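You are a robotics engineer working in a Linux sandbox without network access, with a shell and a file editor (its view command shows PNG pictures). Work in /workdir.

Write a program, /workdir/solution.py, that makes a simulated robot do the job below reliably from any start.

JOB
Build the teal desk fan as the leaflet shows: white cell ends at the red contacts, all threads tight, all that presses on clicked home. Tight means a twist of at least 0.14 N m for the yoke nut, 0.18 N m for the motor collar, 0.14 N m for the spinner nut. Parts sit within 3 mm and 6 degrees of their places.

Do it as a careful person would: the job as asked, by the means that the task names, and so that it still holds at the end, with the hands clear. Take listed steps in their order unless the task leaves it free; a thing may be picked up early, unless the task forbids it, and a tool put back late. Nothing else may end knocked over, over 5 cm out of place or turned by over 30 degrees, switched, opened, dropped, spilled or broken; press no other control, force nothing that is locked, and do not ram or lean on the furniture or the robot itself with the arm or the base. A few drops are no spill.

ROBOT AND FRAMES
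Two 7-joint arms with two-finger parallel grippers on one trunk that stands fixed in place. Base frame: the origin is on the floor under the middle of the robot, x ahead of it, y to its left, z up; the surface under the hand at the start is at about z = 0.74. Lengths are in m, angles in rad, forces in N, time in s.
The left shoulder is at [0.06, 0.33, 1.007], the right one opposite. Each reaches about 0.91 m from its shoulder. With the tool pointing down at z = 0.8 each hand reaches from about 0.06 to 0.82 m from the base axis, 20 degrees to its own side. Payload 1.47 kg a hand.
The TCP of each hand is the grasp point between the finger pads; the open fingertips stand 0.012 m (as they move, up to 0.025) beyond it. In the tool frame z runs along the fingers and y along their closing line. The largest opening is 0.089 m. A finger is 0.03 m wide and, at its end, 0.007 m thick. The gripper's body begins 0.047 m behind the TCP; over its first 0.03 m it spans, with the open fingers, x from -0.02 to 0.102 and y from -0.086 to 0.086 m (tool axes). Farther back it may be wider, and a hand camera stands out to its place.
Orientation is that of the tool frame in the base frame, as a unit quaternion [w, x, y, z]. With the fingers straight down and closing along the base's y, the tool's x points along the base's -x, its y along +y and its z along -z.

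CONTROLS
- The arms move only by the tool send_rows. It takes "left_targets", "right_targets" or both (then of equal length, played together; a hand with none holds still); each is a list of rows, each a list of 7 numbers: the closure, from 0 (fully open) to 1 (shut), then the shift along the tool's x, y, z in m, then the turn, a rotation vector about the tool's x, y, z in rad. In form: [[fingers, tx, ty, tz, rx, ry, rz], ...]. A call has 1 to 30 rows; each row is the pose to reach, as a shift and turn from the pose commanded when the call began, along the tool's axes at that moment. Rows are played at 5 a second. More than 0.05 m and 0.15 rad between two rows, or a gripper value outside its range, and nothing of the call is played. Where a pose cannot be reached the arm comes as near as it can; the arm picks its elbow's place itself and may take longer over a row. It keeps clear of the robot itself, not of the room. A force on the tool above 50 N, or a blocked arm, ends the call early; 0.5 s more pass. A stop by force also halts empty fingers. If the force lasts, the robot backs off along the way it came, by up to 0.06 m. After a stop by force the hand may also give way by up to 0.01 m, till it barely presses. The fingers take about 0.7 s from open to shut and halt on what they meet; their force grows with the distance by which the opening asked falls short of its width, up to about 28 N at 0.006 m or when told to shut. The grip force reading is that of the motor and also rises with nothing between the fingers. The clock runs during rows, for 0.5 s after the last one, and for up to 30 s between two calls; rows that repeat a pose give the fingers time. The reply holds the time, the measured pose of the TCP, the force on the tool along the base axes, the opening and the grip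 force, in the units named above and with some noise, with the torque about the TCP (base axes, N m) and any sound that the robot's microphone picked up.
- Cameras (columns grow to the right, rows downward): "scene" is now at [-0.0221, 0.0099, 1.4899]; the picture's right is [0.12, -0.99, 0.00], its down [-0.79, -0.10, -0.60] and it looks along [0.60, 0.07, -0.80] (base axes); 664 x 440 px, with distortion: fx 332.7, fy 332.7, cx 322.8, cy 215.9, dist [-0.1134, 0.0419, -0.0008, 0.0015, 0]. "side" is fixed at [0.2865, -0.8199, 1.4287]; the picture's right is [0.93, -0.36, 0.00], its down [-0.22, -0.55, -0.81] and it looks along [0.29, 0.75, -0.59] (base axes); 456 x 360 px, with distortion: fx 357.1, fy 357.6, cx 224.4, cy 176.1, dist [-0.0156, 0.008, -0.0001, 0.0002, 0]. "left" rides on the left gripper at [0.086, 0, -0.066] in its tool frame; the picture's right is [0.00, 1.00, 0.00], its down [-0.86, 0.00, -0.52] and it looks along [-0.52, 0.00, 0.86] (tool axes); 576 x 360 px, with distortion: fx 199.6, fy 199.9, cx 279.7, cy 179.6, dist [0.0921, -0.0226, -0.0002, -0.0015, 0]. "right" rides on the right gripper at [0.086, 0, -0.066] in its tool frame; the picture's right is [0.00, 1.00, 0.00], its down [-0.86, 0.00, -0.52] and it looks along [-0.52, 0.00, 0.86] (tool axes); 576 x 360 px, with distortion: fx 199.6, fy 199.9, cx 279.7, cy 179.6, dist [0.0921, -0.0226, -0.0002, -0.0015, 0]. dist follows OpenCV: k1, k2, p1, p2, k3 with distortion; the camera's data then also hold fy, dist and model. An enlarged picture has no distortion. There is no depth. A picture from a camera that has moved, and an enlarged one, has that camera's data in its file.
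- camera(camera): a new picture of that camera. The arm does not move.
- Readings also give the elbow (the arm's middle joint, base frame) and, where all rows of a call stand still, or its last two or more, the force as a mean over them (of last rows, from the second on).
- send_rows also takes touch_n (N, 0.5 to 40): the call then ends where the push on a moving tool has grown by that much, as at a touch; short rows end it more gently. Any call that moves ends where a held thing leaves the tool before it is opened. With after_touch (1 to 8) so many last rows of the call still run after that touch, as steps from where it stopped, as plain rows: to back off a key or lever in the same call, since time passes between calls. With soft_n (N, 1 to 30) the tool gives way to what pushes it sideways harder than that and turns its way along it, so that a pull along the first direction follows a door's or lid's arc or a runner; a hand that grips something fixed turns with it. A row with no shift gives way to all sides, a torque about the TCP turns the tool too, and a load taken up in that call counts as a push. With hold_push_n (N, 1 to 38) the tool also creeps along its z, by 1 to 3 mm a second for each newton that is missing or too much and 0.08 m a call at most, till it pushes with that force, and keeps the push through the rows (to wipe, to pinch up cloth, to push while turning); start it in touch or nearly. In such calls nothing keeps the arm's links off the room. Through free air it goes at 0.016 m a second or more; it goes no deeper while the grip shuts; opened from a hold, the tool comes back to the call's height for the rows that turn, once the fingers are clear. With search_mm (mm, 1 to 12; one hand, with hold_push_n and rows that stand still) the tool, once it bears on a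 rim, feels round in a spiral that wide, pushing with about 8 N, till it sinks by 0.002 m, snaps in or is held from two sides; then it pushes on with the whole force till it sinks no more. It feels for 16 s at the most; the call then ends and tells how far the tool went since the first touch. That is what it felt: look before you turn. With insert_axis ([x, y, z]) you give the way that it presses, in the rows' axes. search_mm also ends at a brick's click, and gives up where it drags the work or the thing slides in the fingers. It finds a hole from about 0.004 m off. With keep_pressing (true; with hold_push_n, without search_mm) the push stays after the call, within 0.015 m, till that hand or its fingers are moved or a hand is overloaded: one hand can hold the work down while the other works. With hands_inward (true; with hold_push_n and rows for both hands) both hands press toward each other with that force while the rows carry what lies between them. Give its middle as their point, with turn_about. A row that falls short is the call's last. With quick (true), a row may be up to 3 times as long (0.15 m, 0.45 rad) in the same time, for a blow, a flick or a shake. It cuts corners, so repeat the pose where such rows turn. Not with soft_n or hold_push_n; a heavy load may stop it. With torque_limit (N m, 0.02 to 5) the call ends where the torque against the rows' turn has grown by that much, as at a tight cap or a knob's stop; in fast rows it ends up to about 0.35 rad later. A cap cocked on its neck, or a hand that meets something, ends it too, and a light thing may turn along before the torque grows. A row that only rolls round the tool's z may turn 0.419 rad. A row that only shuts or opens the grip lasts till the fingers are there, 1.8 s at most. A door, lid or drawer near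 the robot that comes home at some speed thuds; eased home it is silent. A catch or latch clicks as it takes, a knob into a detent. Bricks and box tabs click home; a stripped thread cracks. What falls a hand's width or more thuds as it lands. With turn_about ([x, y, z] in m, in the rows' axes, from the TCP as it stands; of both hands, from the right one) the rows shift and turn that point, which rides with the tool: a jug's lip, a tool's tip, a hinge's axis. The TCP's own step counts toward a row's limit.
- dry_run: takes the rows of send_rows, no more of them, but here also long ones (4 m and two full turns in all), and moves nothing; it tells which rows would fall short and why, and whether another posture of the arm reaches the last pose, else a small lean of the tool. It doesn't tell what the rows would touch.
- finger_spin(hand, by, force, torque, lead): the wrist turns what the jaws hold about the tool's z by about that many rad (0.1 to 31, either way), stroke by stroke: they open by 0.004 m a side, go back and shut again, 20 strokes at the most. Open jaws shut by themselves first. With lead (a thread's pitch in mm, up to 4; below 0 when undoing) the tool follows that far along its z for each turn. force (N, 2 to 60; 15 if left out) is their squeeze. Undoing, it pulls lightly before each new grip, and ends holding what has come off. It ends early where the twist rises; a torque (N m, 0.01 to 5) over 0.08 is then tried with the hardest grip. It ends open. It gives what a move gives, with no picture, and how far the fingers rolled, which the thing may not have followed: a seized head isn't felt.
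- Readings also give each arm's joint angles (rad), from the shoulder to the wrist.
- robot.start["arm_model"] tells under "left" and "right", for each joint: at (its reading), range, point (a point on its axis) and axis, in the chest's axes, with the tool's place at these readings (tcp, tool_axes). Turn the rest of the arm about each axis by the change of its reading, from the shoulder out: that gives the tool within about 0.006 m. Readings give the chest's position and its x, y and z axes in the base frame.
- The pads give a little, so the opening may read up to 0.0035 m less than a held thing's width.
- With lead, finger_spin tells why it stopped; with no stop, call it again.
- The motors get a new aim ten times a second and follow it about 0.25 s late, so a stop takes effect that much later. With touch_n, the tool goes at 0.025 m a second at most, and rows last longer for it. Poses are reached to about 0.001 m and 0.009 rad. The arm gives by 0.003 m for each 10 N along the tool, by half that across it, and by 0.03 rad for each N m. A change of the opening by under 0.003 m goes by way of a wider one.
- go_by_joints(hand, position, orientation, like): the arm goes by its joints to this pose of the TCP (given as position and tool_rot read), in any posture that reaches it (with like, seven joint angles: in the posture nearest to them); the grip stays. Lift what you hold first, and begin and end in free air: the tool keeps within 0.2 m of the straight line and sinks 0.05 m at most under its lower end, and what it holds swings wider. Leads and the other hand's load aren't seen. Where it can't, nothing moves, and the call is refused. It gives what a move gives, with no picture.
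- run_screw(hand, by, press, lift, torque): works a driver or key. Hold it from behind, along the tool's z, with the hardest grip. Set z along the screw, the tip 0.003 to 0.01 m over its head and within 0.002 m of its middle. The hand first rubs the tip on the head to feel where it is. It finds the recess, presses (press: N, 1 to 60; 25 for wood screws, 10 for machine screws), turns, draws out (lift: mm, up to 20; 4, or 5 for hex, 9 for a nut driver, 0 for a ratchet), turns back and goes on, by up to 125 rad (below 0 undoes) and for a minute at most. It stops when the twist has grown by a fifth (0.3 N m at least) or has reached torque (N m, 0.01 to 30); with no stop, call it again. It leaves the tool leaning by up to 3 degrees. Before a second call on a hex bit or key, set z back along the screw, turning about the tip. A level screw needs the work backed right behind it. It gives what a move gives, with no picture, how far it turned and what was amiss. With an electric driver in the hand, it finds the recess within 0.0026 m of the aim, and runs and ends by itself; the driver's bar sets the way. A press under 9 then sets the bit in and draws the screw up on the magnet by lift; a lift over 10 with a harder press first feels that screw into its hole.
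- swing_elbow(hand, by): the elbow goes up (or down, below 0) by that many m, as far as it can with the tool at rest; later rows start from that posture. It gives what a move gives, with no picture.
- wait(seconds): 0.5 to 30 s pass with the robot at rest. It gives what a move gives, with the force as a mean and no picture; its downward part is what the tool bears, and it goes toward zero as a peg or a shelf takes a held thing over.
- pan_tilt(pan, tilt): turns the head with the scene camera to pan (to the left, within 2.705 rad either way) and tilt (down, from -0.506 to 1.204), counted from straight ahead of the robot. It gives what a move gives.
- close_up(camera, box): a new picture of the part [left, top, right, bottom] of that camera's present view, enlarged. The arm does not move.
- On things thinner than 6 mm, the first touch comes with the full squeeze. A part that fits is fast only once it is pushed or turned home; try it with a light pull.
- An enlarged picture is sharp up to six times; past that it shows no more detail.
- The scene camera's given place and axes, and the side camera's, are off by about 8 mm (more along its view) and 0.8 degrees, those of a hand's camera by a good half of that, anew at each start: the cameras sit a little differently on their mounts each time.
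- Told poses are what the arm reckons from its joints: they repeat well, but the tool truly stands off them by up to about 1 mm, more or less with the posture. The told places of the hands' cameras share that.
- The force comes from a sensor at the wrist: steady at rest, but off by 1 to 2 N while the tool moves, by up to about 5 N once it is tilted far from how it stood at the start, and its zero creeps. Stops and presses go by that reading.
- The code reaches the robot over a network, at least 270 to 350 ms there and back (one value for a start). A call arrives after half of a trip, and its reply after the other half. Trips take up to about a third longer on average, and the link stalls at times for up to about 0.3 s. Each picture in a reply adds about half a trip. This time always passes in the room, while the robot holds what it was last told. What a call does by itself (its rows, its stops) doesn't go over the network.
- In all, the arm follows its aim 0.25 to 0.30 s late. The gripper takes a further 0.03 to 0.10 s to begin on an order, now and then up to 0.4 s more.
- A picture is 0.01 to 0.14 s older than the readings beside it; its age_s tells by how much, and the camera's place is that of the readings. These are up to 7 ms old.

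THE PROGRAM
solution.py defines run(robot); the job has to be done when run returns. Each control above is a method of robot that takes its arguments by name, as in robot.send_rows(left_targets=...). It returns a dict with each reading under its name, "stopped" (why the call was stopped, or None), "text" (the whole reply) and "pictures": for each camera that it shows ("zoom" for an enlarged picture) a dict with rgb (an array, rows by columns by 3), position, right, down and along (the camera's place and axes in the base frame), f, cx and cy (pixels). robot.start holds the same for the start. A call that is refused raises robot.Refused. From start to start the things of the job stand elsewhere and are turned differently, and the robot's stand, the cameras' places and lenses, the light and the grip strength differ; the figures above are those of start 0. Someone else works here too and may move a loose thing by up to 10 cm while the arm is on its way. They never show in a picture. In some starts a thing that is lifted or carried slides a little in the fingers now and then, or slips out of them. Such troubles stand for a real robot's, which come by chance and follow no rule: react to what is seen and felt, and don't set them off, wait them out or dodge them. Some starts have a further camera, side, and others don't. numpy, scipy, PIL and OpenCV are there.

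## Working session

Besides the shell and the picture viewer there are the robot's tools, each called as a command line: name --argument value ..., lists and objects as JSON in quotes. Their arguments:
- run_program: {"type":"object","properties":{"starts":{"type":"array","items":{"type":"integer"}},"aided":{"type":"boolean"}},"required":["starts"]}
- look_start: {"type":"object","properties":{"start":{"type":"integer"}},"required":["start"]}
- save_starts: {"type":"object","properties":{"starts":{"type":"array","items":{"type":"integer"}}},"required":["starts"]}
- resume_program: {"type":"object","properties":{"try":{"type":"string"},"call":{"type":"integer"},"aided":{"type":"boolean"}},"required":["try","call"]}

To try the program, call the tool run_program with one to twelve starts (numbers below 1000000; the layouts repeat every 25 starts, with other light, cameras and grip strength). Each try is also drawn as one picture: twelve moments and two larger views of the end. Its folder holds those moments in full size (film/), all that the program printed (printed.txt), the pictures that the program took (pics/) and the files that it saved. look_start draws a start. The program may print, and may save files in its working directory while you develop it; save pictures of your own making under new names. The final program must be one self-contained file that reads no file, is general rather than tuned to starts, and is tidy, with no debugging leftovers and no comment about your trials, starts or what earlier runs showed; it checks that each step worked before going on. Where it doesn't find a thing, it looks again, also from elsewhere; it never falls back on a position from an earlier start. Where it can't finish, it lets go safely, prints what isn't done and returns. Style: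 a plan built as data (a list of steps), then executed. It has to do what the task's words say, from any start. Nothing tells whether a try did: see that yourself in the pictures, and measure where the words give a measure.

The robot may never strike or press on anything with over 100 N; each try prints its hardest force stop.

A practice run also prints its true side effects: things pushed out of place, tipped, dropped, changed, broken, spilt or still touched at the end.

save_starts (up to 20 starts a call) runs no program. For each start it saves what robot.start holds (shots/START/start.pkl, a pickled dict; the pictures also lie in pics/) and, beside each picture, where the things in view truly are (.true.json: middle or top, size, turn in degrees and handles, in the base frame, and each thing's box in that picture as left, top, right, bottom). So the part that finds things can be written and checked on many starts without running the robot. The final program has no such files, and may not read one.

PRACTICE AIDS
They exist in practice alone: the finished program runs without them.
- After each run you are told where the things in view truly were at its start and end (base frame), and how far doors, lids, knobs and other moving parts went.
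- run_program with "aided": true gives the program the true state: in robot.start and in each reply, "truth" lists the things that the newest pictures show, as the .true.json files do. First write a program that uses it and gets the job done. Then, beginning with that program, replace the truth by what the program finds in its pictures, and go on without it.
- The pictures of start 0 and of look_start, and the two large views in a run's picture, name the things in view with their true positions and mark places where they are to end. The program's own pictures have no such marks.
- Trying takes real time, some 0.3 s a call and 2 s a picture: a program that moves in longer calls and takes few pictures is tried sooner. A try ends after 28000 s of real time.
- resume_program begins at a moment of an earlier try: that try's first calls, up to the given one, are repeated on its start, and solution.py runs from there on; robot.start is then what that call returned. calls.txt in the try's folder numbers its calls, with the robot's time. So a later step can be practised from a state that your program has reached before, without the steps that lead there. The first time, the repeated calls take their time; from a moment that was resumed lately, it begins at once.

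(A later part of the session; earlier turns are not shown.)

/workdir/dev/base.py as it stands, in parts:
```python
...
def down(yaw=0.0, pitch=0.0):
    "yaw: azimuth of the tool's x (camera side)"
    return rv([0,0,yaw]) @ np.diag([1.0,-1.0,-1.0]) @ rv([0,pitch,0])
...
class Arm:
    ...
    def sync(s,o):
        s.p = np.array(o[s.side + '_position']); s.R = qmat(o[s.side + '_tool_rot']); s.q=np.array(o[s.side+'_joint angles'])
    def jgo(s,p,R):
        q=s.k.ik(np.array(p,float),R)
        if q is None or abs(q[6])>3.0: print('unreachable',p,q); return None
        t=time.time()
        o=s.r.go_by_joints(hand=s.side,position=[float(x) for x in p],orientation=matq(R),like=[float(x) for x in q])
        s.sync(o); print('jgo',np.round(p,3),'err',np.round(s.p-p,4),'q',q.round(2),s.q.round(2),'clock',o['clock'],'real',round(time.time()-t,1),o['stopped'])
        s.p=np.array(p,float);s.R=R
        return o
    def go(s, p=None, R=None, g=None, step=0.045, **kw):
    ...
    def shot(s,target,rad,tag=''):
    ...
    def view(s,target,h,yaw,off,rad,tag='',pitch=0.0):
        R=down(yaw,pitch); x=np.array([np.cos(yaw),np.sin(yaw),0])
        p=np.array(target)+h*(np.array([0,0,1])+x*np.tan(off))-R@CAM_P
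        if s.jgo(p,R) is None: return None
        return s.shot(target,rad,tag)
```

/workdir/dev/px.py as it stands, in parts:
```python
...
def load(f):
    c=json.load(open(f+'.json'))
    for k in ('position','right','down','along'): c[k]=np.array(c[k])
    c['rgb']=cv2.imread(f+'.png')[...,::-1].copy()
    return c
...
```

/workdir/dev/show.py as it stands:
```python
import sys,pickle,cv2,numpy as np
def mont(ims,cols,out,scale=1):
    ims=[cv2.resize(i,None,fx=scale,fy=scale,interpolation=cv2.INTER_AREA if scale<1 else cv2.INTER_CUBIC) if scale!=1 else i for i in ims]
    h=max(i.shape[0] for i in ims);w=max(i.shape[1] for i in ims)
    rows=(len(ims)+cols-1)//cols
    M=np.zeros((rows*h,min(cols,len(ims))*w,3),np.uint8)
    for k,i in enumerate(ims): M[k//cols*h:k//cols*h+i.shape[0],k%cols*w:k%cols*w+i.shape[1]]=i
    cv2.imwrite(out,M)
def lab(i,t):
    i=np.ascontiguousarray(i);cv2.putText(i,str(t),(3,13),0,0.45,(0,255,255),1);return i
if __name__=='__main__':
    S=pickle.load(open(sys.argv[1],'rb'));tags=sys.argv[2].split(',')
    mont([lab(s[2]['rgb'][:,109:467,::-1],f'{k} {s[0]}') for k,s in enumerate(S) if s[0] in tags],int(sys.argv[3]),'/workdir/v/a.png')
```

View /workdir/v/b.png

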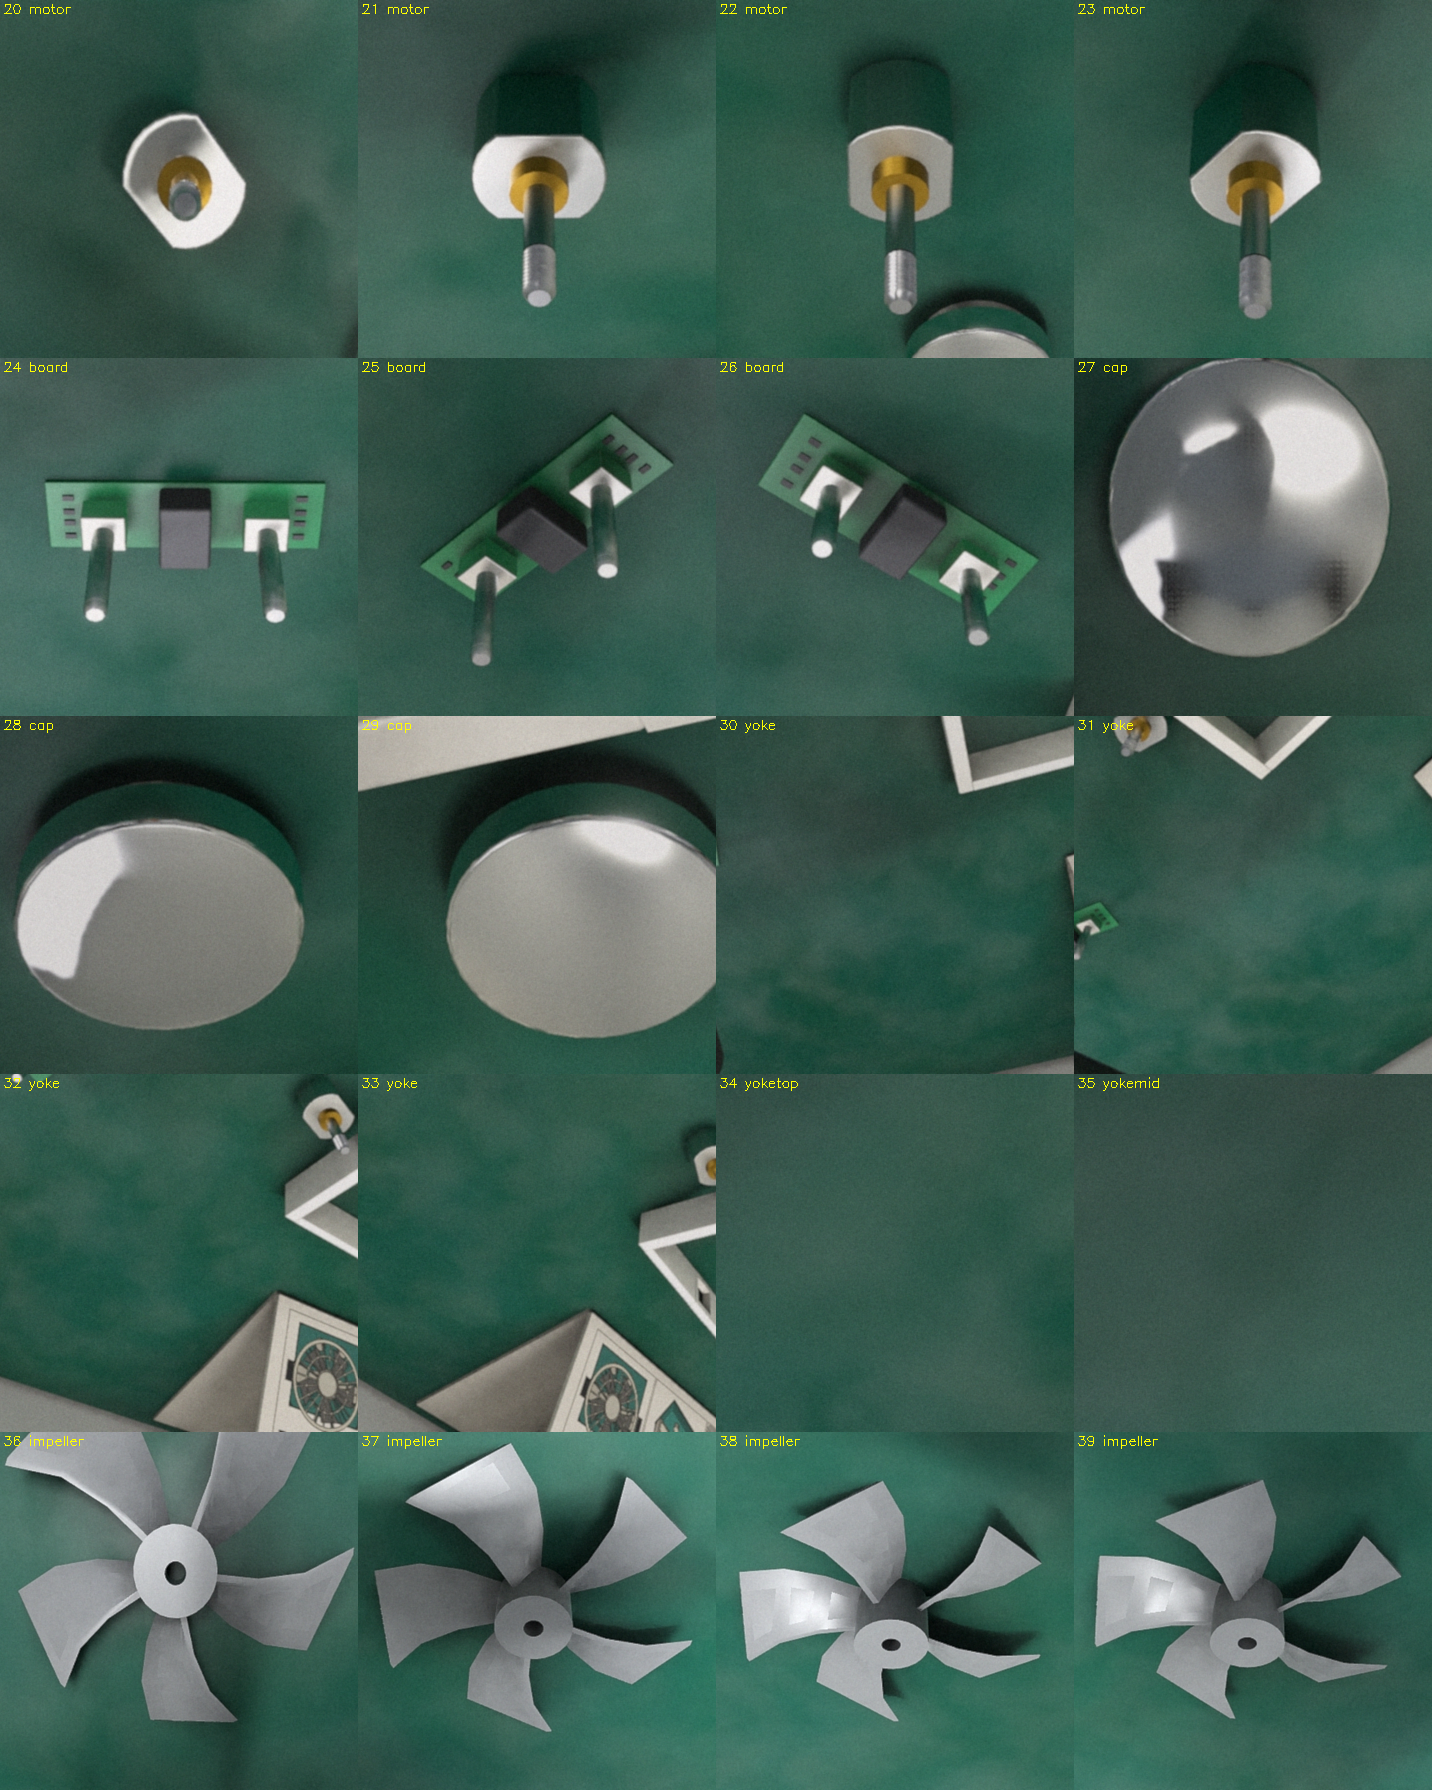

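View /workdir/v/a.png

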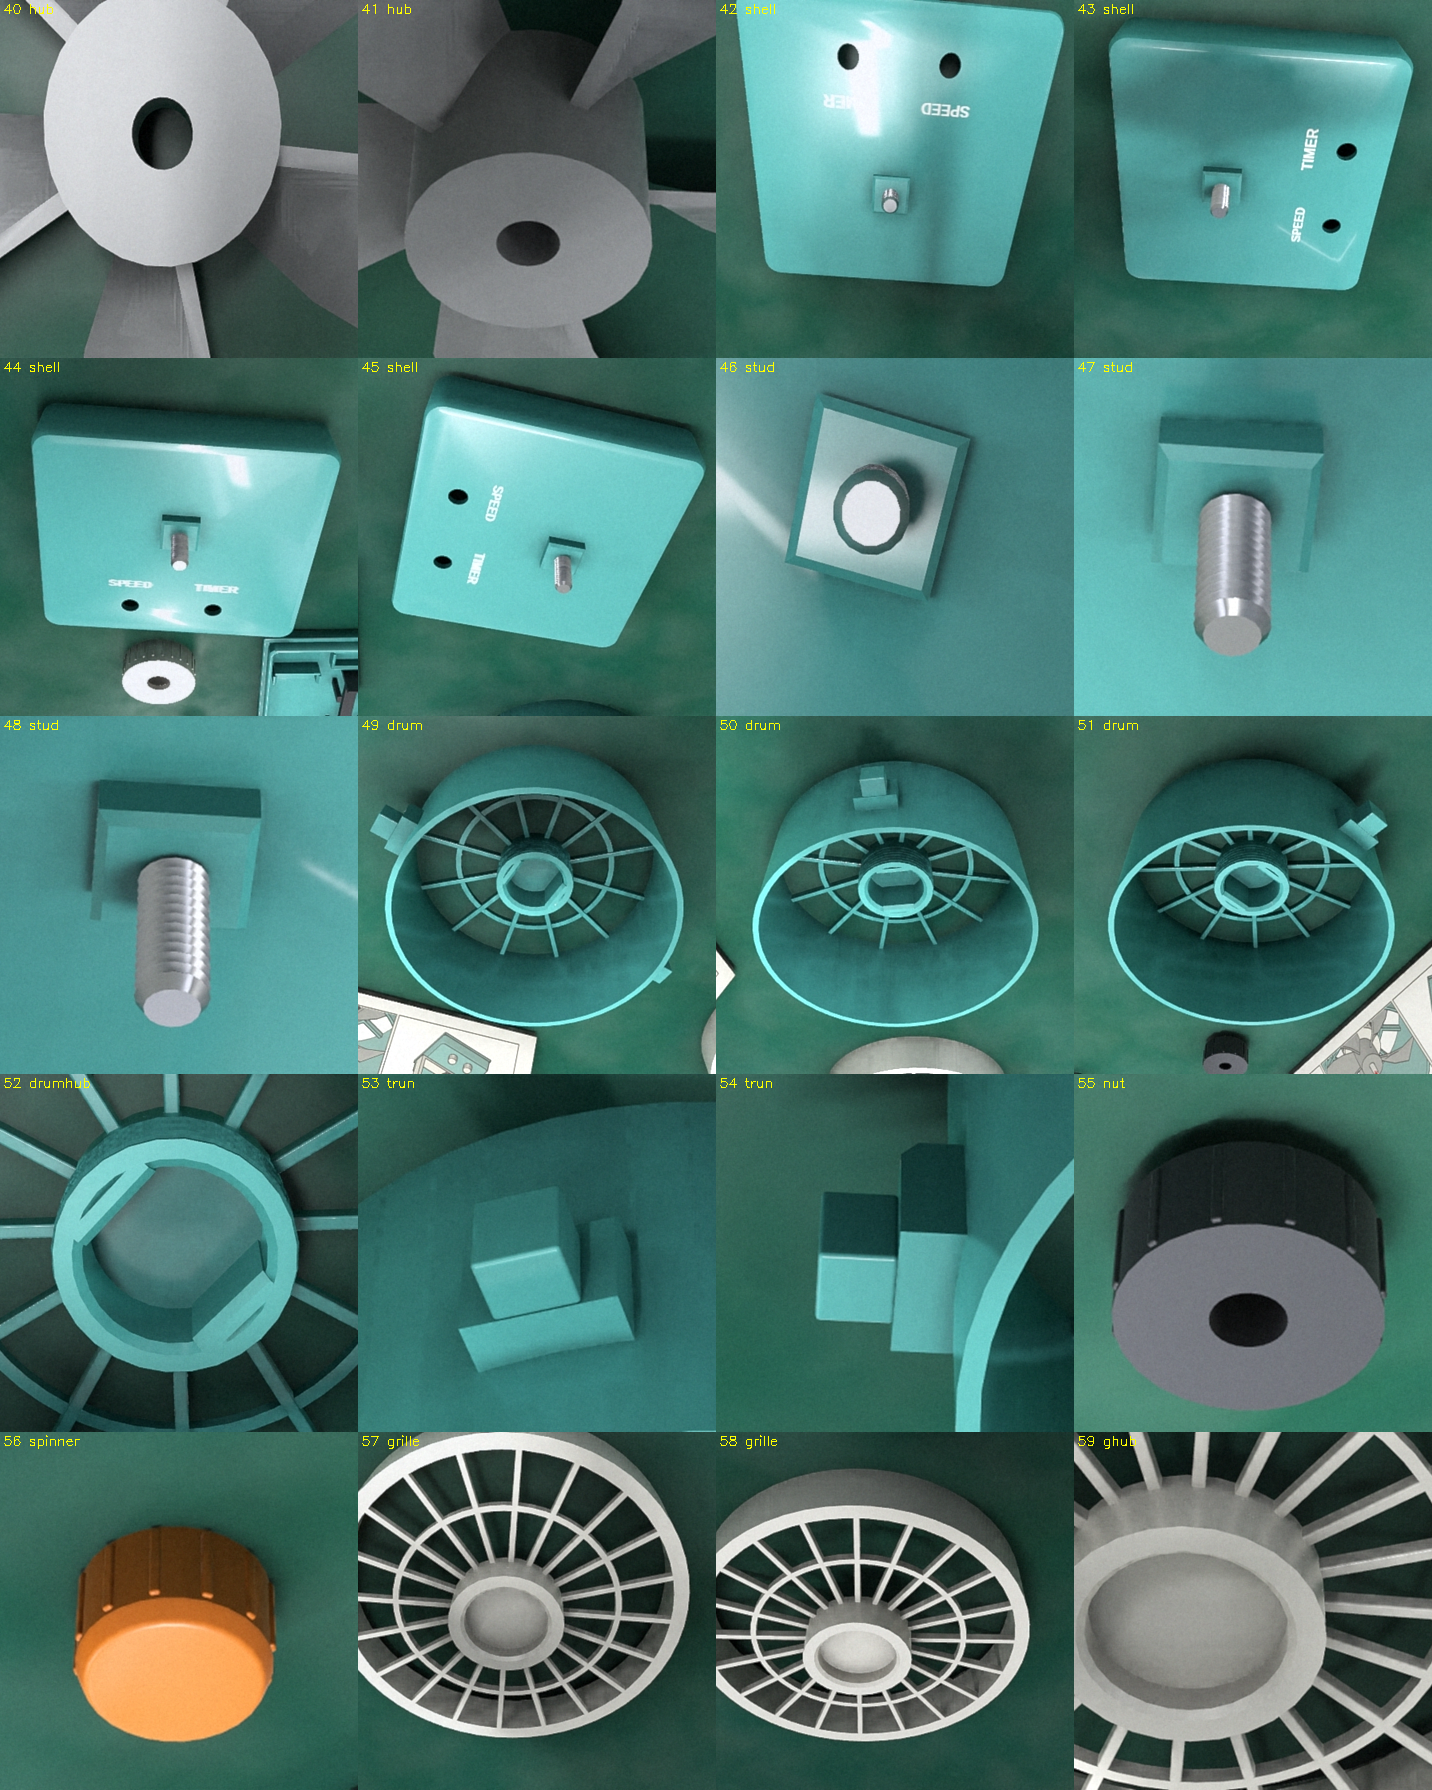

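```bash
mkdir -p /workdir/src; cd /workdir; cat > dev/rect.py <<'E'
import sys,pickle,cv2,numpy as np
from scipy.spatial.transform import Rotation as Rot
from show import mont,lab
def proj(c,P):
    d=P-c['position']; Z=d@c['along']
    return c['f']*(d@c['right'])/Z+c['cx'],c['f']*(d@c['down'])/Z+c['cy']
def rect(c,o,ex,ey,x0,x1,y0,y1,k,grid=10):
    xs=x0+np.arange(int((x1-x0)*k))/k; ys=y1-np.arange(int((y1-y0)*k))/k
    X,Y=np.meshgrid(xs,ys)
    u,v=proj(c,np.array(o)+(X[...,None]*ex+Y[...,None]*ey)/1000)
    im=cv2.remap(c['rgb'][...,::-1].copy(),u.astype('f4'),v.astype('f4'),cv2.INTER_CUBIC)
    for x in range(int(np.ceil(x0/grid))*grid,int(x1)+1,grid):
        cv2.putText(im,str(x),(int((x-x0)*k)-8,im.shape[0]-3),0,0.35,(0,255,255),1)
        for y in range(int(np.ceil(y0/grid))*grid,int(y1)+1,grid):
            cv2.circle(im,(int(round((x-x0)*k)),int(round((y1-y)*k))),1,(0,255,255),-1)
    for y in range(int(np.ceil(y0/grid))*grid,int(y1)+1,grid): cv2.putText(im,str(y),(1,int((y1-y)*k)+4),0,0.35,(0,255,255),1)
    return im
E
cat > src/geom.py <<'E'
"""Builds the teal desk fan of the leaflet with a two-armed robot."""
import itertools
import math
from dataclasses import dataclass, field

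import cv2
import numpy as np
from scipy.spatial.transform import Rotation

MM = 0.001
TABLE_Z = 0.74
UP = np.array([0.0, 0.0, 1.0])


# --------------------------------------------------------------------------
# Poses (4 x 4 matrices)
# --------------------------------------------------------------------------

def pose(position=(0, 0, 0), rotvec=(0, 0, 0)):
    T = np.eye(4)
    T[:3, :3] = cv2.Rodrigues(np.array(rotvec, float))[0]
    T[:3, 3] = position
    return T


def flat(x=0.0, y=0.0, z=0.0, yaw=0.0):
    c, s = math.cos(yaw), math.sin(yaw)
    return np.array([[c, -s, 0, x], [s, c, 0, y], [0, 0, 1, z], [0, 0, 0, 1.0]])


def flat_mm(x=0.0, y=0.0, z=0.0, degrees=0.0):
    return flat(x * MM, y * MM, z * MM, math.radians(degrees))


def inv(T):
    out = np.eye(4)
    out[:3, :3] = T[:3, :3].T
    out[:3, 3] = -T[:3, :3].T @ T[:3, 3]
    return out


def apply(T, points):
    return np.asarray(points) @ T[:3, :3].T + T[:3, 3]


def rotvec(T):
    return Rotation.from_matrix(T[:3, :3]).as_rotvec()


def twist(T):
    return np.r_[T[:3, 3], rotvec(T)]


def nudge(six):
    return pose(six[:3], six[3:])


def yaw_of(T):
    return math.atan2(T[1, 0], T[0, 0])


def tilt_of(T):
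    return math.acos(min(1.0, max(-1.0, T[2, 2])))


def wrap(angle, period=2 * math.pi):
    return (angle + period / 2) % period - period / 2


def norm(v):
    return float(np.linalg.norm(v))


def shifted(T, shift):
    out = T.copy()
    out[:3, 3] += shift
    return out


def raised(T, height):
    return shifted(T, UP * height)
E
cat > /tmp/t.py <<'E'
import sys; sys.path.insert(0,'dev')
from rect import *
S=pickle.load(open('runs/004_start3/S.pkl','rb'))
a=np.radians(-88);ex=np.array([np.cos(a),np.sin(a),0]);ey=np.array([-ex[1],ex[0],0])
mont([lab(rect(S[k][2],[0.597,-0.029,0.744],ex,ey,-80,80,-75,75,4.5),k) for k in (12,14,16,17)],2,'v/a.png')
E
python3 /tmp/t.py
```

```text
(no output)
```

View /workdir/v/a.png

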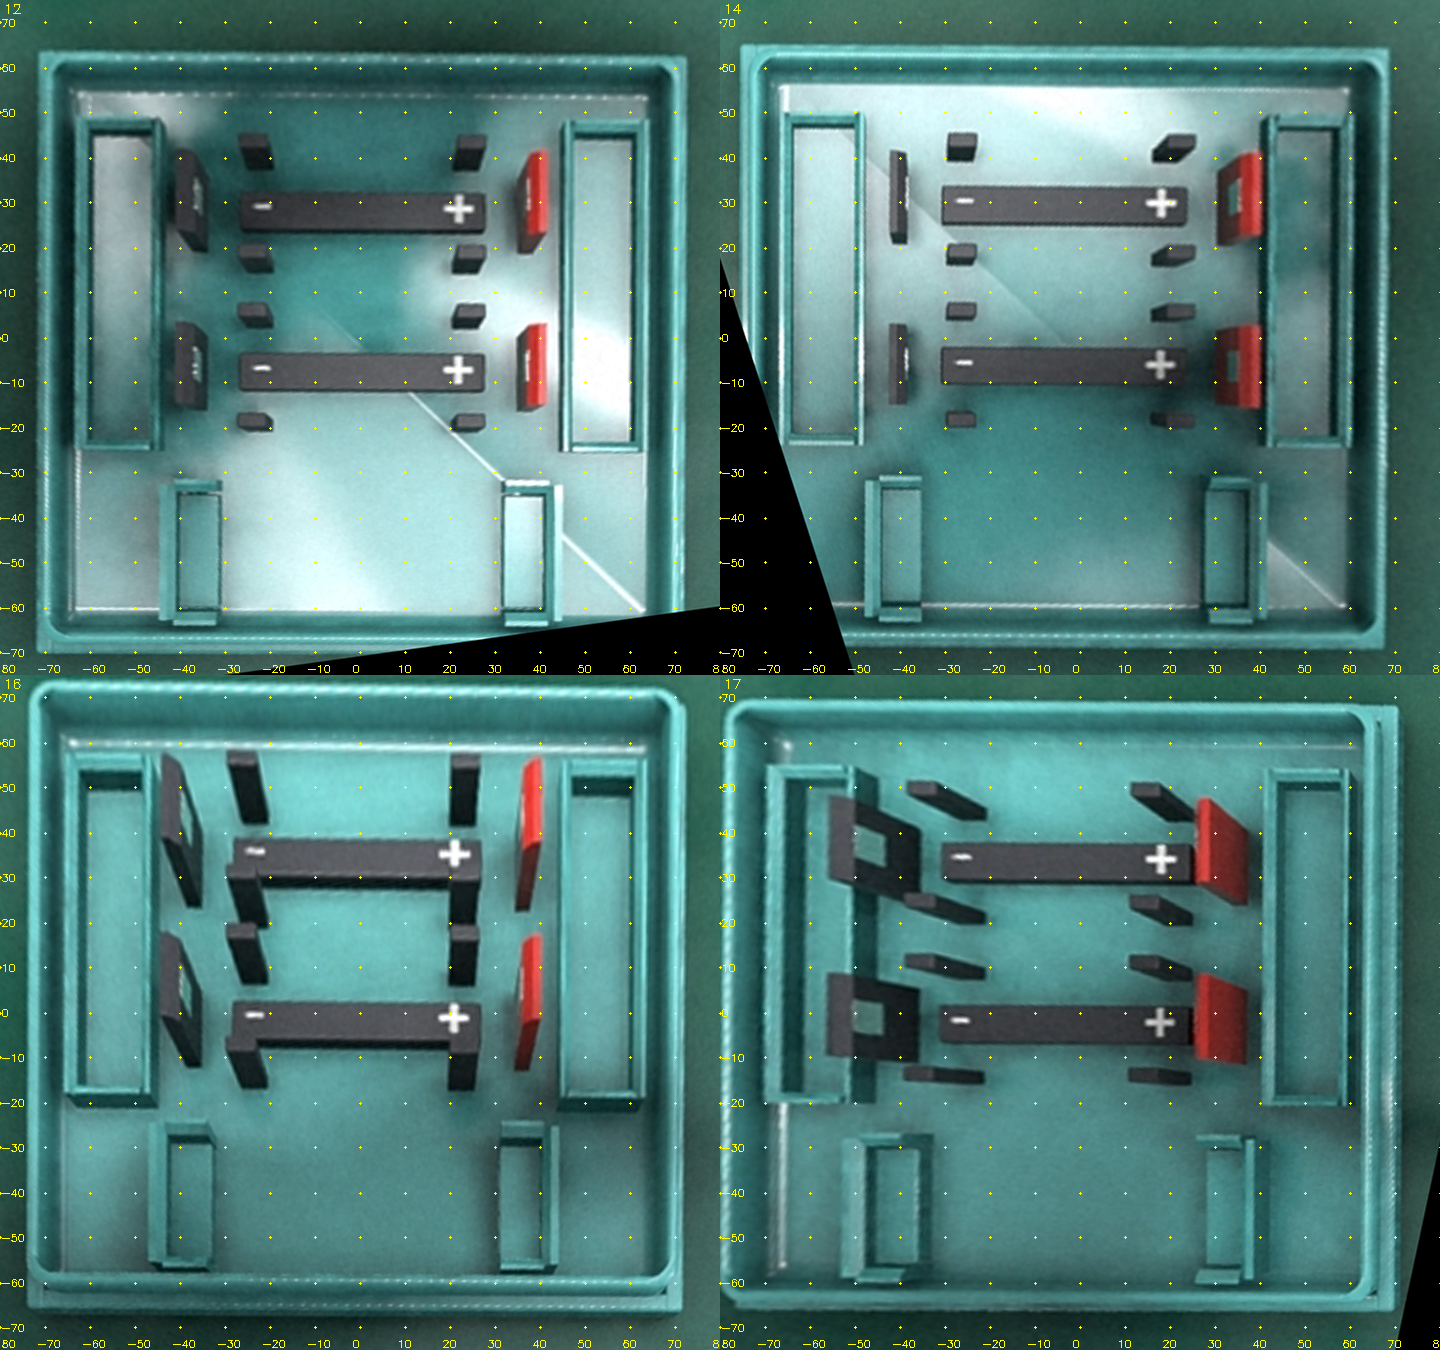

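```bash
cd /workdir; cat > src/shape.py <<'E'


# --------------------------------------------------------------------------
# Shapes: outlines (mm) drawn up between two heights
# --------------------------------------------------------------------------

def oblong(width, depth, x=0.0, y=0.0, corner=0.0):
    signs = ((1, 1), (-1, 1), (-1, -1), (1, -1))
    if not corner:
        return np.array(signs) * [width / 2, depth / 2] + [x, y]
    arcs = []
    for k, sign in enumerate(signs):
        angles = np.radians(90 * k + np.linspace(0, 90, 6))
        middle = np.array(sign) * [width / 2 - corner, depth / 2 - corner] + [x, y]
        arcs.append(middle + corner * np.c_[np.cos(angles), np.sin(angles)])
    return np.vstack(arcs)


def disc(diameter, x=0.0, y=0.0, flats=None):
    """A circle, or with flats one that is cut to that width along x."""
    if flats is None:
        angles = np.linspace(0, 2 * math.pi, 48, endpoint=False)
    else:
        start = math.acos(flats / diameter)
        half = np.linspace(start, math.pi - start, 14)
        angles = np.r_[half, half + math.pi]
    return diameter / 2 * np.c_[np.cos(angles), np.sin(angles)] + [x, y]


class Solid:
    """An outline, perhaps with holes, between two heights.

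    top, side and foot say how far these edges can be trusted in a picture.
    """

    def __init__(self, outline, low, high, holes=(), top=1.0, side=1.0, foot=0.0, frame=None):
        self.loops = [outline * MM] + [hole[::-1] * MM for hole in holes]
        self.low, self.high = low * MM, high * MM
        self.trust = (top, side, foot)
        self.frame = np.eye(4) if frame is None else frame
        self.starts = np.vstack(self.loops)
        self.spans = np.vstack([np.roll(loop, -1, 0) - loop for loop in self.loops])
        self.lengths = np.linalg.norm(self.spans, axis=1)
        self.outward = self.spans[:, ::-1] * [1, -1] / self.lengths[:, None]
        counts = np.cumsum([0] + [len(loop) for loop in self.loops])
        self.before = np.concatenate([np.roll(np.arange(a, b), 1) for a, b in zip(counts, counts[1:])])

    def edges(self, eye, spacing):
        """Points, directions, outward directions and trust of the edges that face the eye."""
        eye = apply(inv(self.frame), eye)
        facing = np.sum((eye[:2] - self.starts) * self.outward, 1) > 0
        ends = np.cumsum(self.lengths)
        count = max(4, int(ends[-1] / spacing))
        along = (np.arange(count) + 0.5) * ends[-1] / count
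        k = np.searchsorted(ends, along)
        xy = self.starts[k] + self.spans[k] * (1 - (ends[k] - along) / self.lengths[k])[:, None]
        ways = np.c_[self.spans[k] / self.lengths[k, None], np.zeros(count)]
        rows = []
        for z, sign, trust in ((self.high, 1, self.trust[0]), (self.low, -1, self.trust[2])):
            seen = facing[k] | ((eye[2] - z) * sign > 0)
            rows.append(np.c_[xy, np.full(count, z), ways, self.outward[k], np.full(count, sign),
                              np.full(count, trust)][seen])
        sharp = np.sum(self.outward * self.outward[self.before], 1) < 0.8
        upright = (facing != facing[self.before]) | (sharp & facing)
        count = max(1, int((self.high - self.low) / spacing))
        heights = self.low + (np.arange(count) + 0.5) * (self.high - self.low) / count
        for j in np.flatnonzero(upright):
            out = self.outward[j] + self.outward[self.before[j]]
            rows.append(np.array([[*self.starts[j], z, 0, 0, 1, *out, 0, self.trust[1]] for z in heights]))
        rows = np.vstack(rows)
        rows = rows[rows[:, 9] > 0]
        turn = self.frame[:3, :3].T
        return apply(self.frame, rows[:, :3]), rows[:, 3:6] @ turn, rows[:, 6:9] @ turn, rows[:, 9]

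    def hides(self, points, eye):
        """Whether this solid stands between each point and the eye."""
        back = inv(self.frame)
        points, eye = apply(back, points), apply(back, eye)
        rays = eye - points
        gap = self.starts[None] - points[:, None, :2]
        with np.errstate(divide="ignore", invalid="ignore"):
            cross = rays[:, :1] * self.spans[:, 1] - rays[:, 1:2] * self.spans[:, 0]
            t = (gap[..., 0] * self.spans[:, 1] - gap[..., 1] * self.spans[:, 0]) / cross
            s = (gap[..., 0] * rays[:, 1:2] - gap[..., 1] * rays[:, :1]) / cross
            meets = (s >= 0) & (s < 1)
            z = points[:, 2:] + t * rays[:, 2:]
            hidden = np.any(meets & (t > 0) & (t < 1) & (z > self.low) & (z < self.high), 1)
            for level in (self.low, self.high):
                at = (level - points[:, 2]) / rays[:, 2]
                hidden |= (at > 0) & (at < 1) & (np.sum(meets & (t > at[:, None]), 1) % 2 == 1)
        return hidden


def hidden_by(solids, points, eye):
    hidden = np.zeros(len(points), bool)
    for solid in solids:
        if not hidden.all():
            hidden[~hidden] = solid.hides(points[~hidden], eye)
    return hidden
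E
cat > src/picture.py <<'E'


# --------------------------------------------------------------------------
# Pictures, and fitting shapes to their edges
# --------------------------------------------------------------------------

class Picture:
    """An enlarged picture (which has no distortion) with its camera."""

    def __init__(self, data, correction=None):
        self.rgb = np.asarray(data["rgb"], np.float32)
        self.smooth = cv2.GaussianBlur(self.rgb, (0, 0), 1.0)
        axes = np.array([data["right"], data["down"], data["along"]], float).T
        self.told = pose(data["position"], Rotation.from_matrix(axes).as_rotvec())
        self.camera = self.told if correction is None else self.told @ correction
        self.f, self.centre = float(data["f"]), np.array([data["cx"], data["cy"]], float)
        self.size = np.array(self.rgb.shape[1::-1])
        self.screens = []

    def pixels(self, points):
        """Pixels of points given in the camera's frame."""
        return self.f * points[..., :2] / np.maximum(points[..., 2:], 1e-3) + self.centre

    def project(self, points):
        return self.pixels(apply(inv(self.camera), points))

    def shows(self, pixels, margin=0.0):
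        return np.all((pixels >= margin) & (pixels <= self.size - 1 - margin), -1)

    def on_level(self, pixels, z):
        rays = np.c_[(np.atleast_2d(pixels) - self.centre) / self.f, np.ones(len(np.atleast_2d(pixels)))]
        rays = rays @ self.camera[:3, :3].T
        return self.camera[:3, 3] + rays * ((z - self.camera[2, 3]) / rays[:, 2:])

    def screened(self, points):
        """Whether the known things in front (screens: solids and their pose) hide the points."""
        hidden = np.zeros(len(points), bool)
        for solids, T in self.screens:
            back = inv(T)
            hidden |= hidden_by(solids, apply(back, points), apply(back, self.camera[:3, 3]))
        return hidden


def sample(image, pixels):
    grid = pixels.astype(np.float32)
    return cv2.remap(image, grid[..., 0], grid[..., 1], cv2.INTER_LINEAR, borderMode=cv2.BORDER_REPLICATE)


class EdgeView:
    """The edges of a shape that one picture should show, and where it does show them."""

    STEP = 0.5
    FAINT = 2.0

    def __init__(self, solids, picture, T, spacing=None):
        self.picture = picture
        eye = apply(inv(T), picture.camera[:3, 3])
        self.pixel = norm(eye - [0, 0, solids[0].high]) / picture.f
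        spacing = spacing or max(4 * self.pixel, 0.5 * MM)
        points, ways, out, trust = (np.concatenate(x) for x in zip(*(s.edges(eye, spacing) for s in solids)))
        seen = picture.shows(picture.project(apply(T, points)), 4)
        self.total = float(trust[~hidden_by(solids, points + 0.15 * MM * out, eye)].sum())
        seen[seen] = ~hidden_by(solids, points[seen] + 0.15 * MM * out[seen], eye)
        seen[seen] = ~picture.screened(apply(T, points[seen] + 0.3 * MM * out[seen]))
        self.points, self.ways, self.trust = points[seen], ways[seen], trust[seen]

    def lines(self, to_camera):
        at = self.picture.pixels(apply(to_camera, self.points))
        way = self.picture.pixels(apply(to_camera, self.points + 1e-4 * self.ways)) - at
        way /= np.linalg.norm(way, axis=1, keepdims=True) + 1e-12
        return at, way, way[:, ::-1] * [1, -1]

    def match(self, to_camera, reach):
        """Looks across each edge, up to reach pixels, for the step in colour that belongs to it."""
        at, way, self.normals = self.lines(to_camera)
        if not len(at):
            self.found, self.weight, self.offset = at, self.trust, self.trust
            return
        count = int(reach / self.STEP) + 3
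        offsets = np.arange(-count, count + 1) * self.STEP
        across = at[:, None] + offsets[:, None] * self.normals[:, None]
        profile = sum(sample(self.picture.smooth, across + k * way[:, None]) for k in (-3, -1.5, 0, 1.5, 3)) / 5
        slope = np.linalg.norm(profile[:, 2:] - profile[:, :-2], axis=2) / (2 * self.STEP)
        left, middle, right = slope[:, :-2], slope[:, 1:-1], slope[:, 2:]
        offsets = offsets[2:-2]
        worth = np.where((middle >= left) & (middle > right) & (middle > self.FAINT), np.sqrt(middle), 0)
        best = np.argmax(worth * np.exp(-1.5 * (offsets / reach) ** 2), 1)
        a, b, c, worth = (x[np.arange(len(at)), best] for x in (left, middle, right, worth))
        self.offset = offsets[best] + self.STEP * np.clip(0.5 * (a - c) / np.minimum(a - 2 * b + c, -1e-6), -1, 1)
        self.found = at + self.offset[:, None] * self.normals
        self.weight = self.trust * np.clip((worth ** 2 - self.FAINT) / (3 * self.FAINT), 0, 1)

    def misses(self, to_camera):
        return np.sum((self.picture.pixels(apply(to_camera, self.points)) - self.found) * self.normals, 1)

    def agreement(self, to_camera, within):
        """The share of the edges that the picture shows where they should be."""
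        near = np.exp(-0.5 * (self.misses(to_camera) / within) ** 2)
        return float(np.sum(np.minimum(2 * self.weight, self.trust) * near) / max(self.trust.sum(), 1e-6))
E
cat > dev/meas.py <<'E'
import sys,pickle,os
for f in ('geom','shape','picture'): exec(open(f'/workdir/src/{f}.py').read())
from show import mont,lab
np.set_printoptions(precision=3,suppress=True,linewidth=170)
def overlay(pic,ev,M,crop=True,k=2,size=440):
    at=pic.pixels(apply(M,ev.points)); 
    lo=np.maximum(at.min(0)-12,0).astype(int);hi=np.minimum(at.max(0)+12,pic.size).astype(int)
    k=size/max(hi-lo)
    im=cv2.resize(pic.rgb[lo[1]:hi[1],lo[0]:hi[0],::-1].astype(np.uint8),None,fx=k,fy=k,interpolation=cv2.INTER_CUBIC)
    ok=(np.abs(ev.misses(M))<1.5)&(ev.weight>0)
    for p,o in zip(at,ok):
        q=((p-lo+0.5)*k-0.5)*16; cv2.circle(im,(int(q[0]),int(q[1])),12,(0,255,255) if o else (255,0,255),-1,cv2.LINE_AA,4)
    return im
def measure(shots,model,dims,T0,free_dims=(),cal=None,fit_cal=False,reaches=(12,8,6,4,3,3,2,2),jitter=0.3,dof=(0,1,5),spacing=None,dsig=2.0,verbose=True):
    """shots: list of (side,data). Every picture gets a small pose jitter (mm) of its own."""
    cal=dict(cal or {'left':np.zeros(6),'right':np.zeros(6)})
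    pics=[Picture(d) for s,d in shots]; names=list(free_dims); nd=len(names); n=len(shots)
    x=np.zeros(6+12+nd+3*n); x[6:12]=cal['left'];x[12:18]=cal['right'];x[18:18+nd]=[dims[k]*MM for k in names]
    x0=x.copy()
    sig=np.r_[[ (0.05 if i in dof else 1e-7) for i in range(6)],([0.01]*6 if fit_cal else [1e-7]*6)*2,[dsig*MM]*nd,[jitter*MM]*(3*n)]
    def D(x): return {**dims,**{k:v/MM for k,v in zip(names,x[18:18+nd])}}
    def cam(x,i): return shifted(pics[i].told,x[18+nd+3*i:21+nd+3*i])@nudge(x[6:12] if shots[i][0]=='left' else x[12:18])
    def M(x,i): return inv(cam(x,i))@T0@nudge(x[:6])
    for reach in reaches:
        solids=model(**D(x)); T=T0@nudge(x[:6]); H=np.diag(1/sig**2); g=(x-x0)/sig**2; evs=[]
        alts=[]
        for j in range(nd):
            y=x.copy();y[18+j]+=2e-5; alts.append(model(**D(y)))
        for i,p in enumerate(pics):
            p.camera=cam(x,i); ev=EdgeView(solids,p,T,spacing); evs.append(ev); m=M(x,i); ev.match(m,reach*max(1,0.15*MM/ev.pixel))
            r=ev.misses(m); J=np.zeros((len(r),len(x)))
            for j in list(range(18))+list(range(18+nd+3*i,21+nd+3*i)):
                y=x.copy();y[j]+=1e-6;J[:,j]=(ev.misses(M(y,i))-r)/1e-6
            # dims: move every sample with the nearest point of its solid's outline
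            if nd:
                own=[]
                for s in solids:
                    P=apply(inv(s.frame),ev.points); u=np.clip(np.sum((P[:,None,:2]-s.starts)*s.spans,2)/s.lengths**2,0,1)
                    dd=np.linalg.norm(P[:,None,:2]-s.starts-u[...,None]*s.spans,axis=2); k=dd.argmin(1); a=np.arange(len(k))
                    w=(P[:,2]-s.low)/(s.high-s.low); own.append((dd[a,k]+np.maximum(0,np.maximum(-w,w-1))*(s.high-s.low),k,u[a,k],w))
                who=np.argmin([o[0] for o in own],0); P0=ev.points
                for j,alt in enumerate(alts):
                    P=P0.copy()
                    for si,s in enumerate(alt):
                        mk=who==si;_,k,u,w=(o[mk] for o in own[si])
                        P[mk]=apply(s.frame,np.c_[s.starts[k]+u[:,None]*s.spans[k],s.low+w*(s.high-s.low)])
                    ev.points=P; J[:,18+j]=(ev.misses(m)-r)/2e-5
                ev.points=P0
            sc=max(0.6,reach/3)*max(1,0.15*MM/ev.pixel); w=ev.weight/(1+(r/sc)**2)/sc**2*0.3
            H+=J.T@(J*w[:,None]); g+=J.T@(w*r)
        x-=np.linalg.solve(H,g)
    sd=np.sqrt(np.diag(np.linalg.inv(H))); T=T0@nudge(x[:6]); ims=[]; ag=[]
    for i,p in enumerate(pics):
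        p.camera=cam(x,i); ev=EdgeView(model(**D(x)),p,T,spacing); m=M(x,i); ev.match(m,3); ag.append(round(ev.agreement(m,max(1,0.1*MM/ev.pixel)),2))
        ims.append(lab(overlay(p,ev,m),i) if len(ev.points) else np.zeros((10,10,3),np.uint8))
    if verbose:
        print('pose',T[:3,3]*1000,round(math.degrees(yaw_of(T)),2),'tilt',round(math.degrees(tilt_of(T)),2),'agree',ag)
        print('dims',', '.join(f'{k}={D(x)[k]:.2f}({sd[18+j]*1000:.2f})' for j,k in enumerate(names)))
        if fit_cal: print('cal L',x[6:12]*1000,sd[6:12]*1000,'\ncal R',x[12:18]*1000,sd[12:18]*1000)
        print('jitter rms',np.sqrt(np.mean(x[18+nd:].reshape(-1,3)**2,0))*1000)
    return dict(T=T,dims=D(x),cal={'left':x[6:12],'right':x[12:18]},ims=ims,jit=x[18+nd:].reshape(-1,3),pics=pics)
E
cat > /tmp/t.py <<'E'
import sys; sys.path.insert(0,'dev')
from meas import *
S=pickle.load(open('runs/004_start3/S.pkl','rb'))
def base0(W,Dp,h,y1,y2,bl,bw,bh,cx,ct,cw,ch,fl,px,py,pw,pt,ph,foot=0.3):
    s=[Solid(oblong(W,Dp),0,h,foot=foot,side=0)]
    for y in (y1,y2):
        s.append(Solid(oblong(bl,bw,0,y),fl,bh,foot=1))
        for sx in (-1,1):
            s.append(Solid(oblong(ct,cw,sx*cx,y),fl,ch,foot=1))
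            for sy in (-1,1): s.append(Solid(oblong(pw,pt,sx*px,y+sy*py),fl,ph,foot=1))
    return s
dims=dict(W=138,Dp=128,h=3,y1=-4,y2=32,bl=54,bw=8,bh=5,cx=35,ct=2.5,cw=17,ch=21,fl=3,px=23,py=10.8,pw=6,pt=2.4,ph=15)
shots=[(s[1],s[2]) for s in S]
T0=flat(0.597,-0.029,0.74,math.radians(-88))
r=measure(shots,base0,dims,T0,fit_cal=True,reaches=(20,20,16,14,12,10,8,6,6),jitter=0.3)
r=measure(shots,base0,dims,r['T'],free_dims=[k for k in dims if k not in()],cal=r['cal'],fit_cal=True,reaches=(6,6,4,4,3,3,2,2),jitter=0.3)
pickle.dump({k:r[k] for k in ('T','dims','cal')},open('/tmp/base0.pkl','wb'))
mont([r['ims'][i] for i in (0,5,7,12,16,17)],3,'v/a.png'); print(r['jit']*1000)
E
time python3 /tmp/t.py
```

```text
pose [596.205 -28.528 740.   ] -88.39 tilt 0.0 agree [0.5, 0.48, 0.5, 0.52, 0.55, 0.51, 0.54, 0.56, 0.49, 0.53, 0.57, 0.72, 0.55, 0.49, 0.49, 0.48, 0.52, 0.44, 0.43, 0.58]
dims 
cal L [  3.571   2.054   4.275   7.099 -12.957  -2.607] [0.409 0.348 0.16  1.499 1.887 1.688] 
cal R [-1.476 -5.953 -1.251 -5.711  2.225  1.072] [0.416 0.363 0.159 1.524 1.855 1.697]
jitter rms [0.316 0.368 0.301]
pose [596.583 -28.635 740.   ] -88.3 tilt 0.0 agree [0.75, 0.75, 0.63, 0.79, 0.77, 0.64, 0.6, 0.64, 0.6, 0.68, 0.83, 0.8, 0.71, 0.63, 0.57, 0.58, 0.68, 0.67, 0.65, 0.76]
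dims W=136.59(0.18), Dp=126.59(0.17), h=0.03(0.17), y1=-3.97(0.02), y2=30.07(0.05), bl=52.15(0.08), bw=8.59(0.04), bh=1.30(0.18), cx=34.88(0.05), ct=3.25(0.06), cw=15.90(0.08), ch=18.40(1.46), fl=2.50(0.17), px=21.99(0.04), py=11.06(0.03), pw=5.75(0.06), pt=2.79(0.06), ph=12.40(1.46)
cal L [ 2.965  0.86  10.5   11.534 -9.86  -3.369] [0.234 0.215 0.313 0.817 1.164 1.449] 
cal R [-1.085 -7.338  4.597 -2.537  0.399 -1.397] [0.244 0.219 0.319 0.847 1.167 1.445]
jitter rms [0.384 0.502 0.544]
[[ 0.183  0.497 -0.367]
 [-0.05   0.612 -0.639]
 [-0.16   0.378 -0.323]
 [-0.028  0.334 -0.59 ]
 [-0.094  0.14  -0.908]
 [ 0.342  0.875  0.314]
 [ 0.13  -0.041  0.591]
 [ 0.339  0.106  0.79 ]
 [-0.437 -0.027  0.641]
 [-0.595 -0.123  0.493]
 [-0.479 -0.482  0.53 ]
 [ 0.028  0.051  0.254]
 [ 0.463 -0.421  0.912]
 [-0.579  0.101  0.298]
 [ 0.036  0.916 -0.081]
 [ 0.324 -0.383 -0.329]
 [-0.162 -0.965 -0.254]
 [-0.481 -0.674 -0.683]
 [ 0.296 -0.733 -0.686]
 [ 0.924 -0.16   0.036]]
real	0m8.067s
user	0m14.307s
sys	0m0.452s
```

View /workdir/v/a.png

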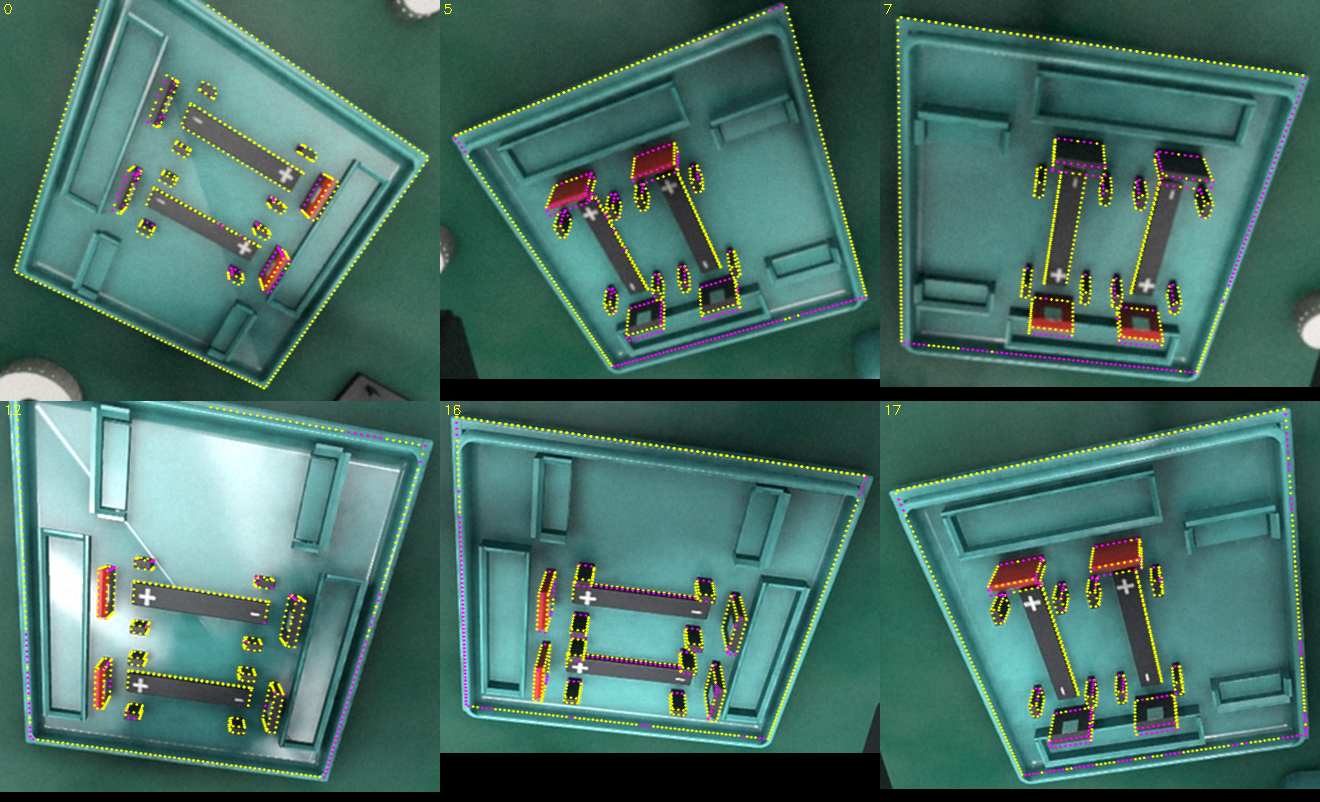

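```bash
cd /workdir; cat dev/base.py > solution.py; cat >> solution.py <<'E'
def run(robot):
    L, R = Arm(robot, 'left'), Arm(robot, 'right')
    o=L.jgo([0.33,0.36,1.08],down(0.0))
    o=R.jgo([0.33,-0.36,1.08],down(0.0))
    S=[]
    def keep(tag,arm,c):
        if c is not None: S.append((tag,arm.side,c,arm.p.copy(),arm.R.copy(),arm.q.copy()))
    d=np.radians
    B=np.array([0.597,-0.029,0.75])
    def bp(x,y,z): 
        a=d(-88.3); return np.array([0.5966+(x*np.cos(a)-y*np.sin(a))/1000,-0.0286+(x*np.sin(a)+y*np.cos(a))/1000,0.74+z/1000])
    for arm,sg in ((R,1),(L,-1)):
        for h,yaw,off,pit in ((0.19,30,0,-30),(0.19,120,0,-30),(0.19,-60,0,-30),(0.15,20,45,25),(0.15,170,45,25),(0.15,100,45,25),(0.19,170,0,-20)):
            keep('tilt',arm,arm.view(B,h,d(yaw*sg),d(off),0.085,'base',pitch=d(pit)))
        if arm is L:
            for yaw,off in ((-170,45),(-90,45),(0,45),(-130,8)):
                for k,P in enumerate((bp(-45,-45,5),bp(45,-45,5),bp(45,30,5),bp(-45,30,5))):
                    if k==0: arm.view(B,0.14,d(yaw),d(off),0.085,'base')
                    keep('detail',arm,arm.shot(P,0.035))
        else:
            arm.jgo([0.55,-0.3,1.0],down(2.0))
            Y=np.array([0.796,-0.363,0.795])
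            for yaw,off in ((165,35),(130,40),(-150,40),(-125,45)):
                keep('yoke',arm,arm.view(Y,0.19,d(yaw),d(off),0.10,'yoke'))
                for P in (Y+[0,-0.075,0.045],Y+[0,0.075,0.045],Y+[0,0,-0.05]): keep('yoked',arm,arm.shot(P,0.025))
        arm.jgo([0.33,-0.36*sg,1.0],down(0.0))
        for g in (0,0.3,0.55,0.8,1.0):
            o=arm.go(g=g); o=robot.wait(seconds=0.5)
            c=robot.close_up(camera=arm.side,box=[130,170,430,358])['pictures']['zoom']; c['gap']=o[arm.side+'_finger_gap']; keep('fingers',arm,c)
            print('GAP',g,o[arm.side+'_finger_gap'],o[arm.side+'_grip_force'])
        for g in (0,0.4,0.75,1.0):
            arm.go([0.30,-0.25*sg,0.775],g=g)
            o=arm.go([0.30,-0.25*sg,0.745],step=0.001,touch_n=2.0)
            o=robot.wait(seconds=0.5)
            print('TOUCH',g,o[arm.side+'_finger_gap'],o[arm.side+'_position'],o[arm.side+'_wrist_force'])
            arm.go([0.30,-0.25*sg,0.78])
        arm.go([0.30,-0.25*sg,0.9],g=0)
        arm.jgo([0.33,-0.36*sg,1.08],down(0.0))
    pickle.dump(S,open('S.pkl','wb'))
E
```

```text
(no output)
```

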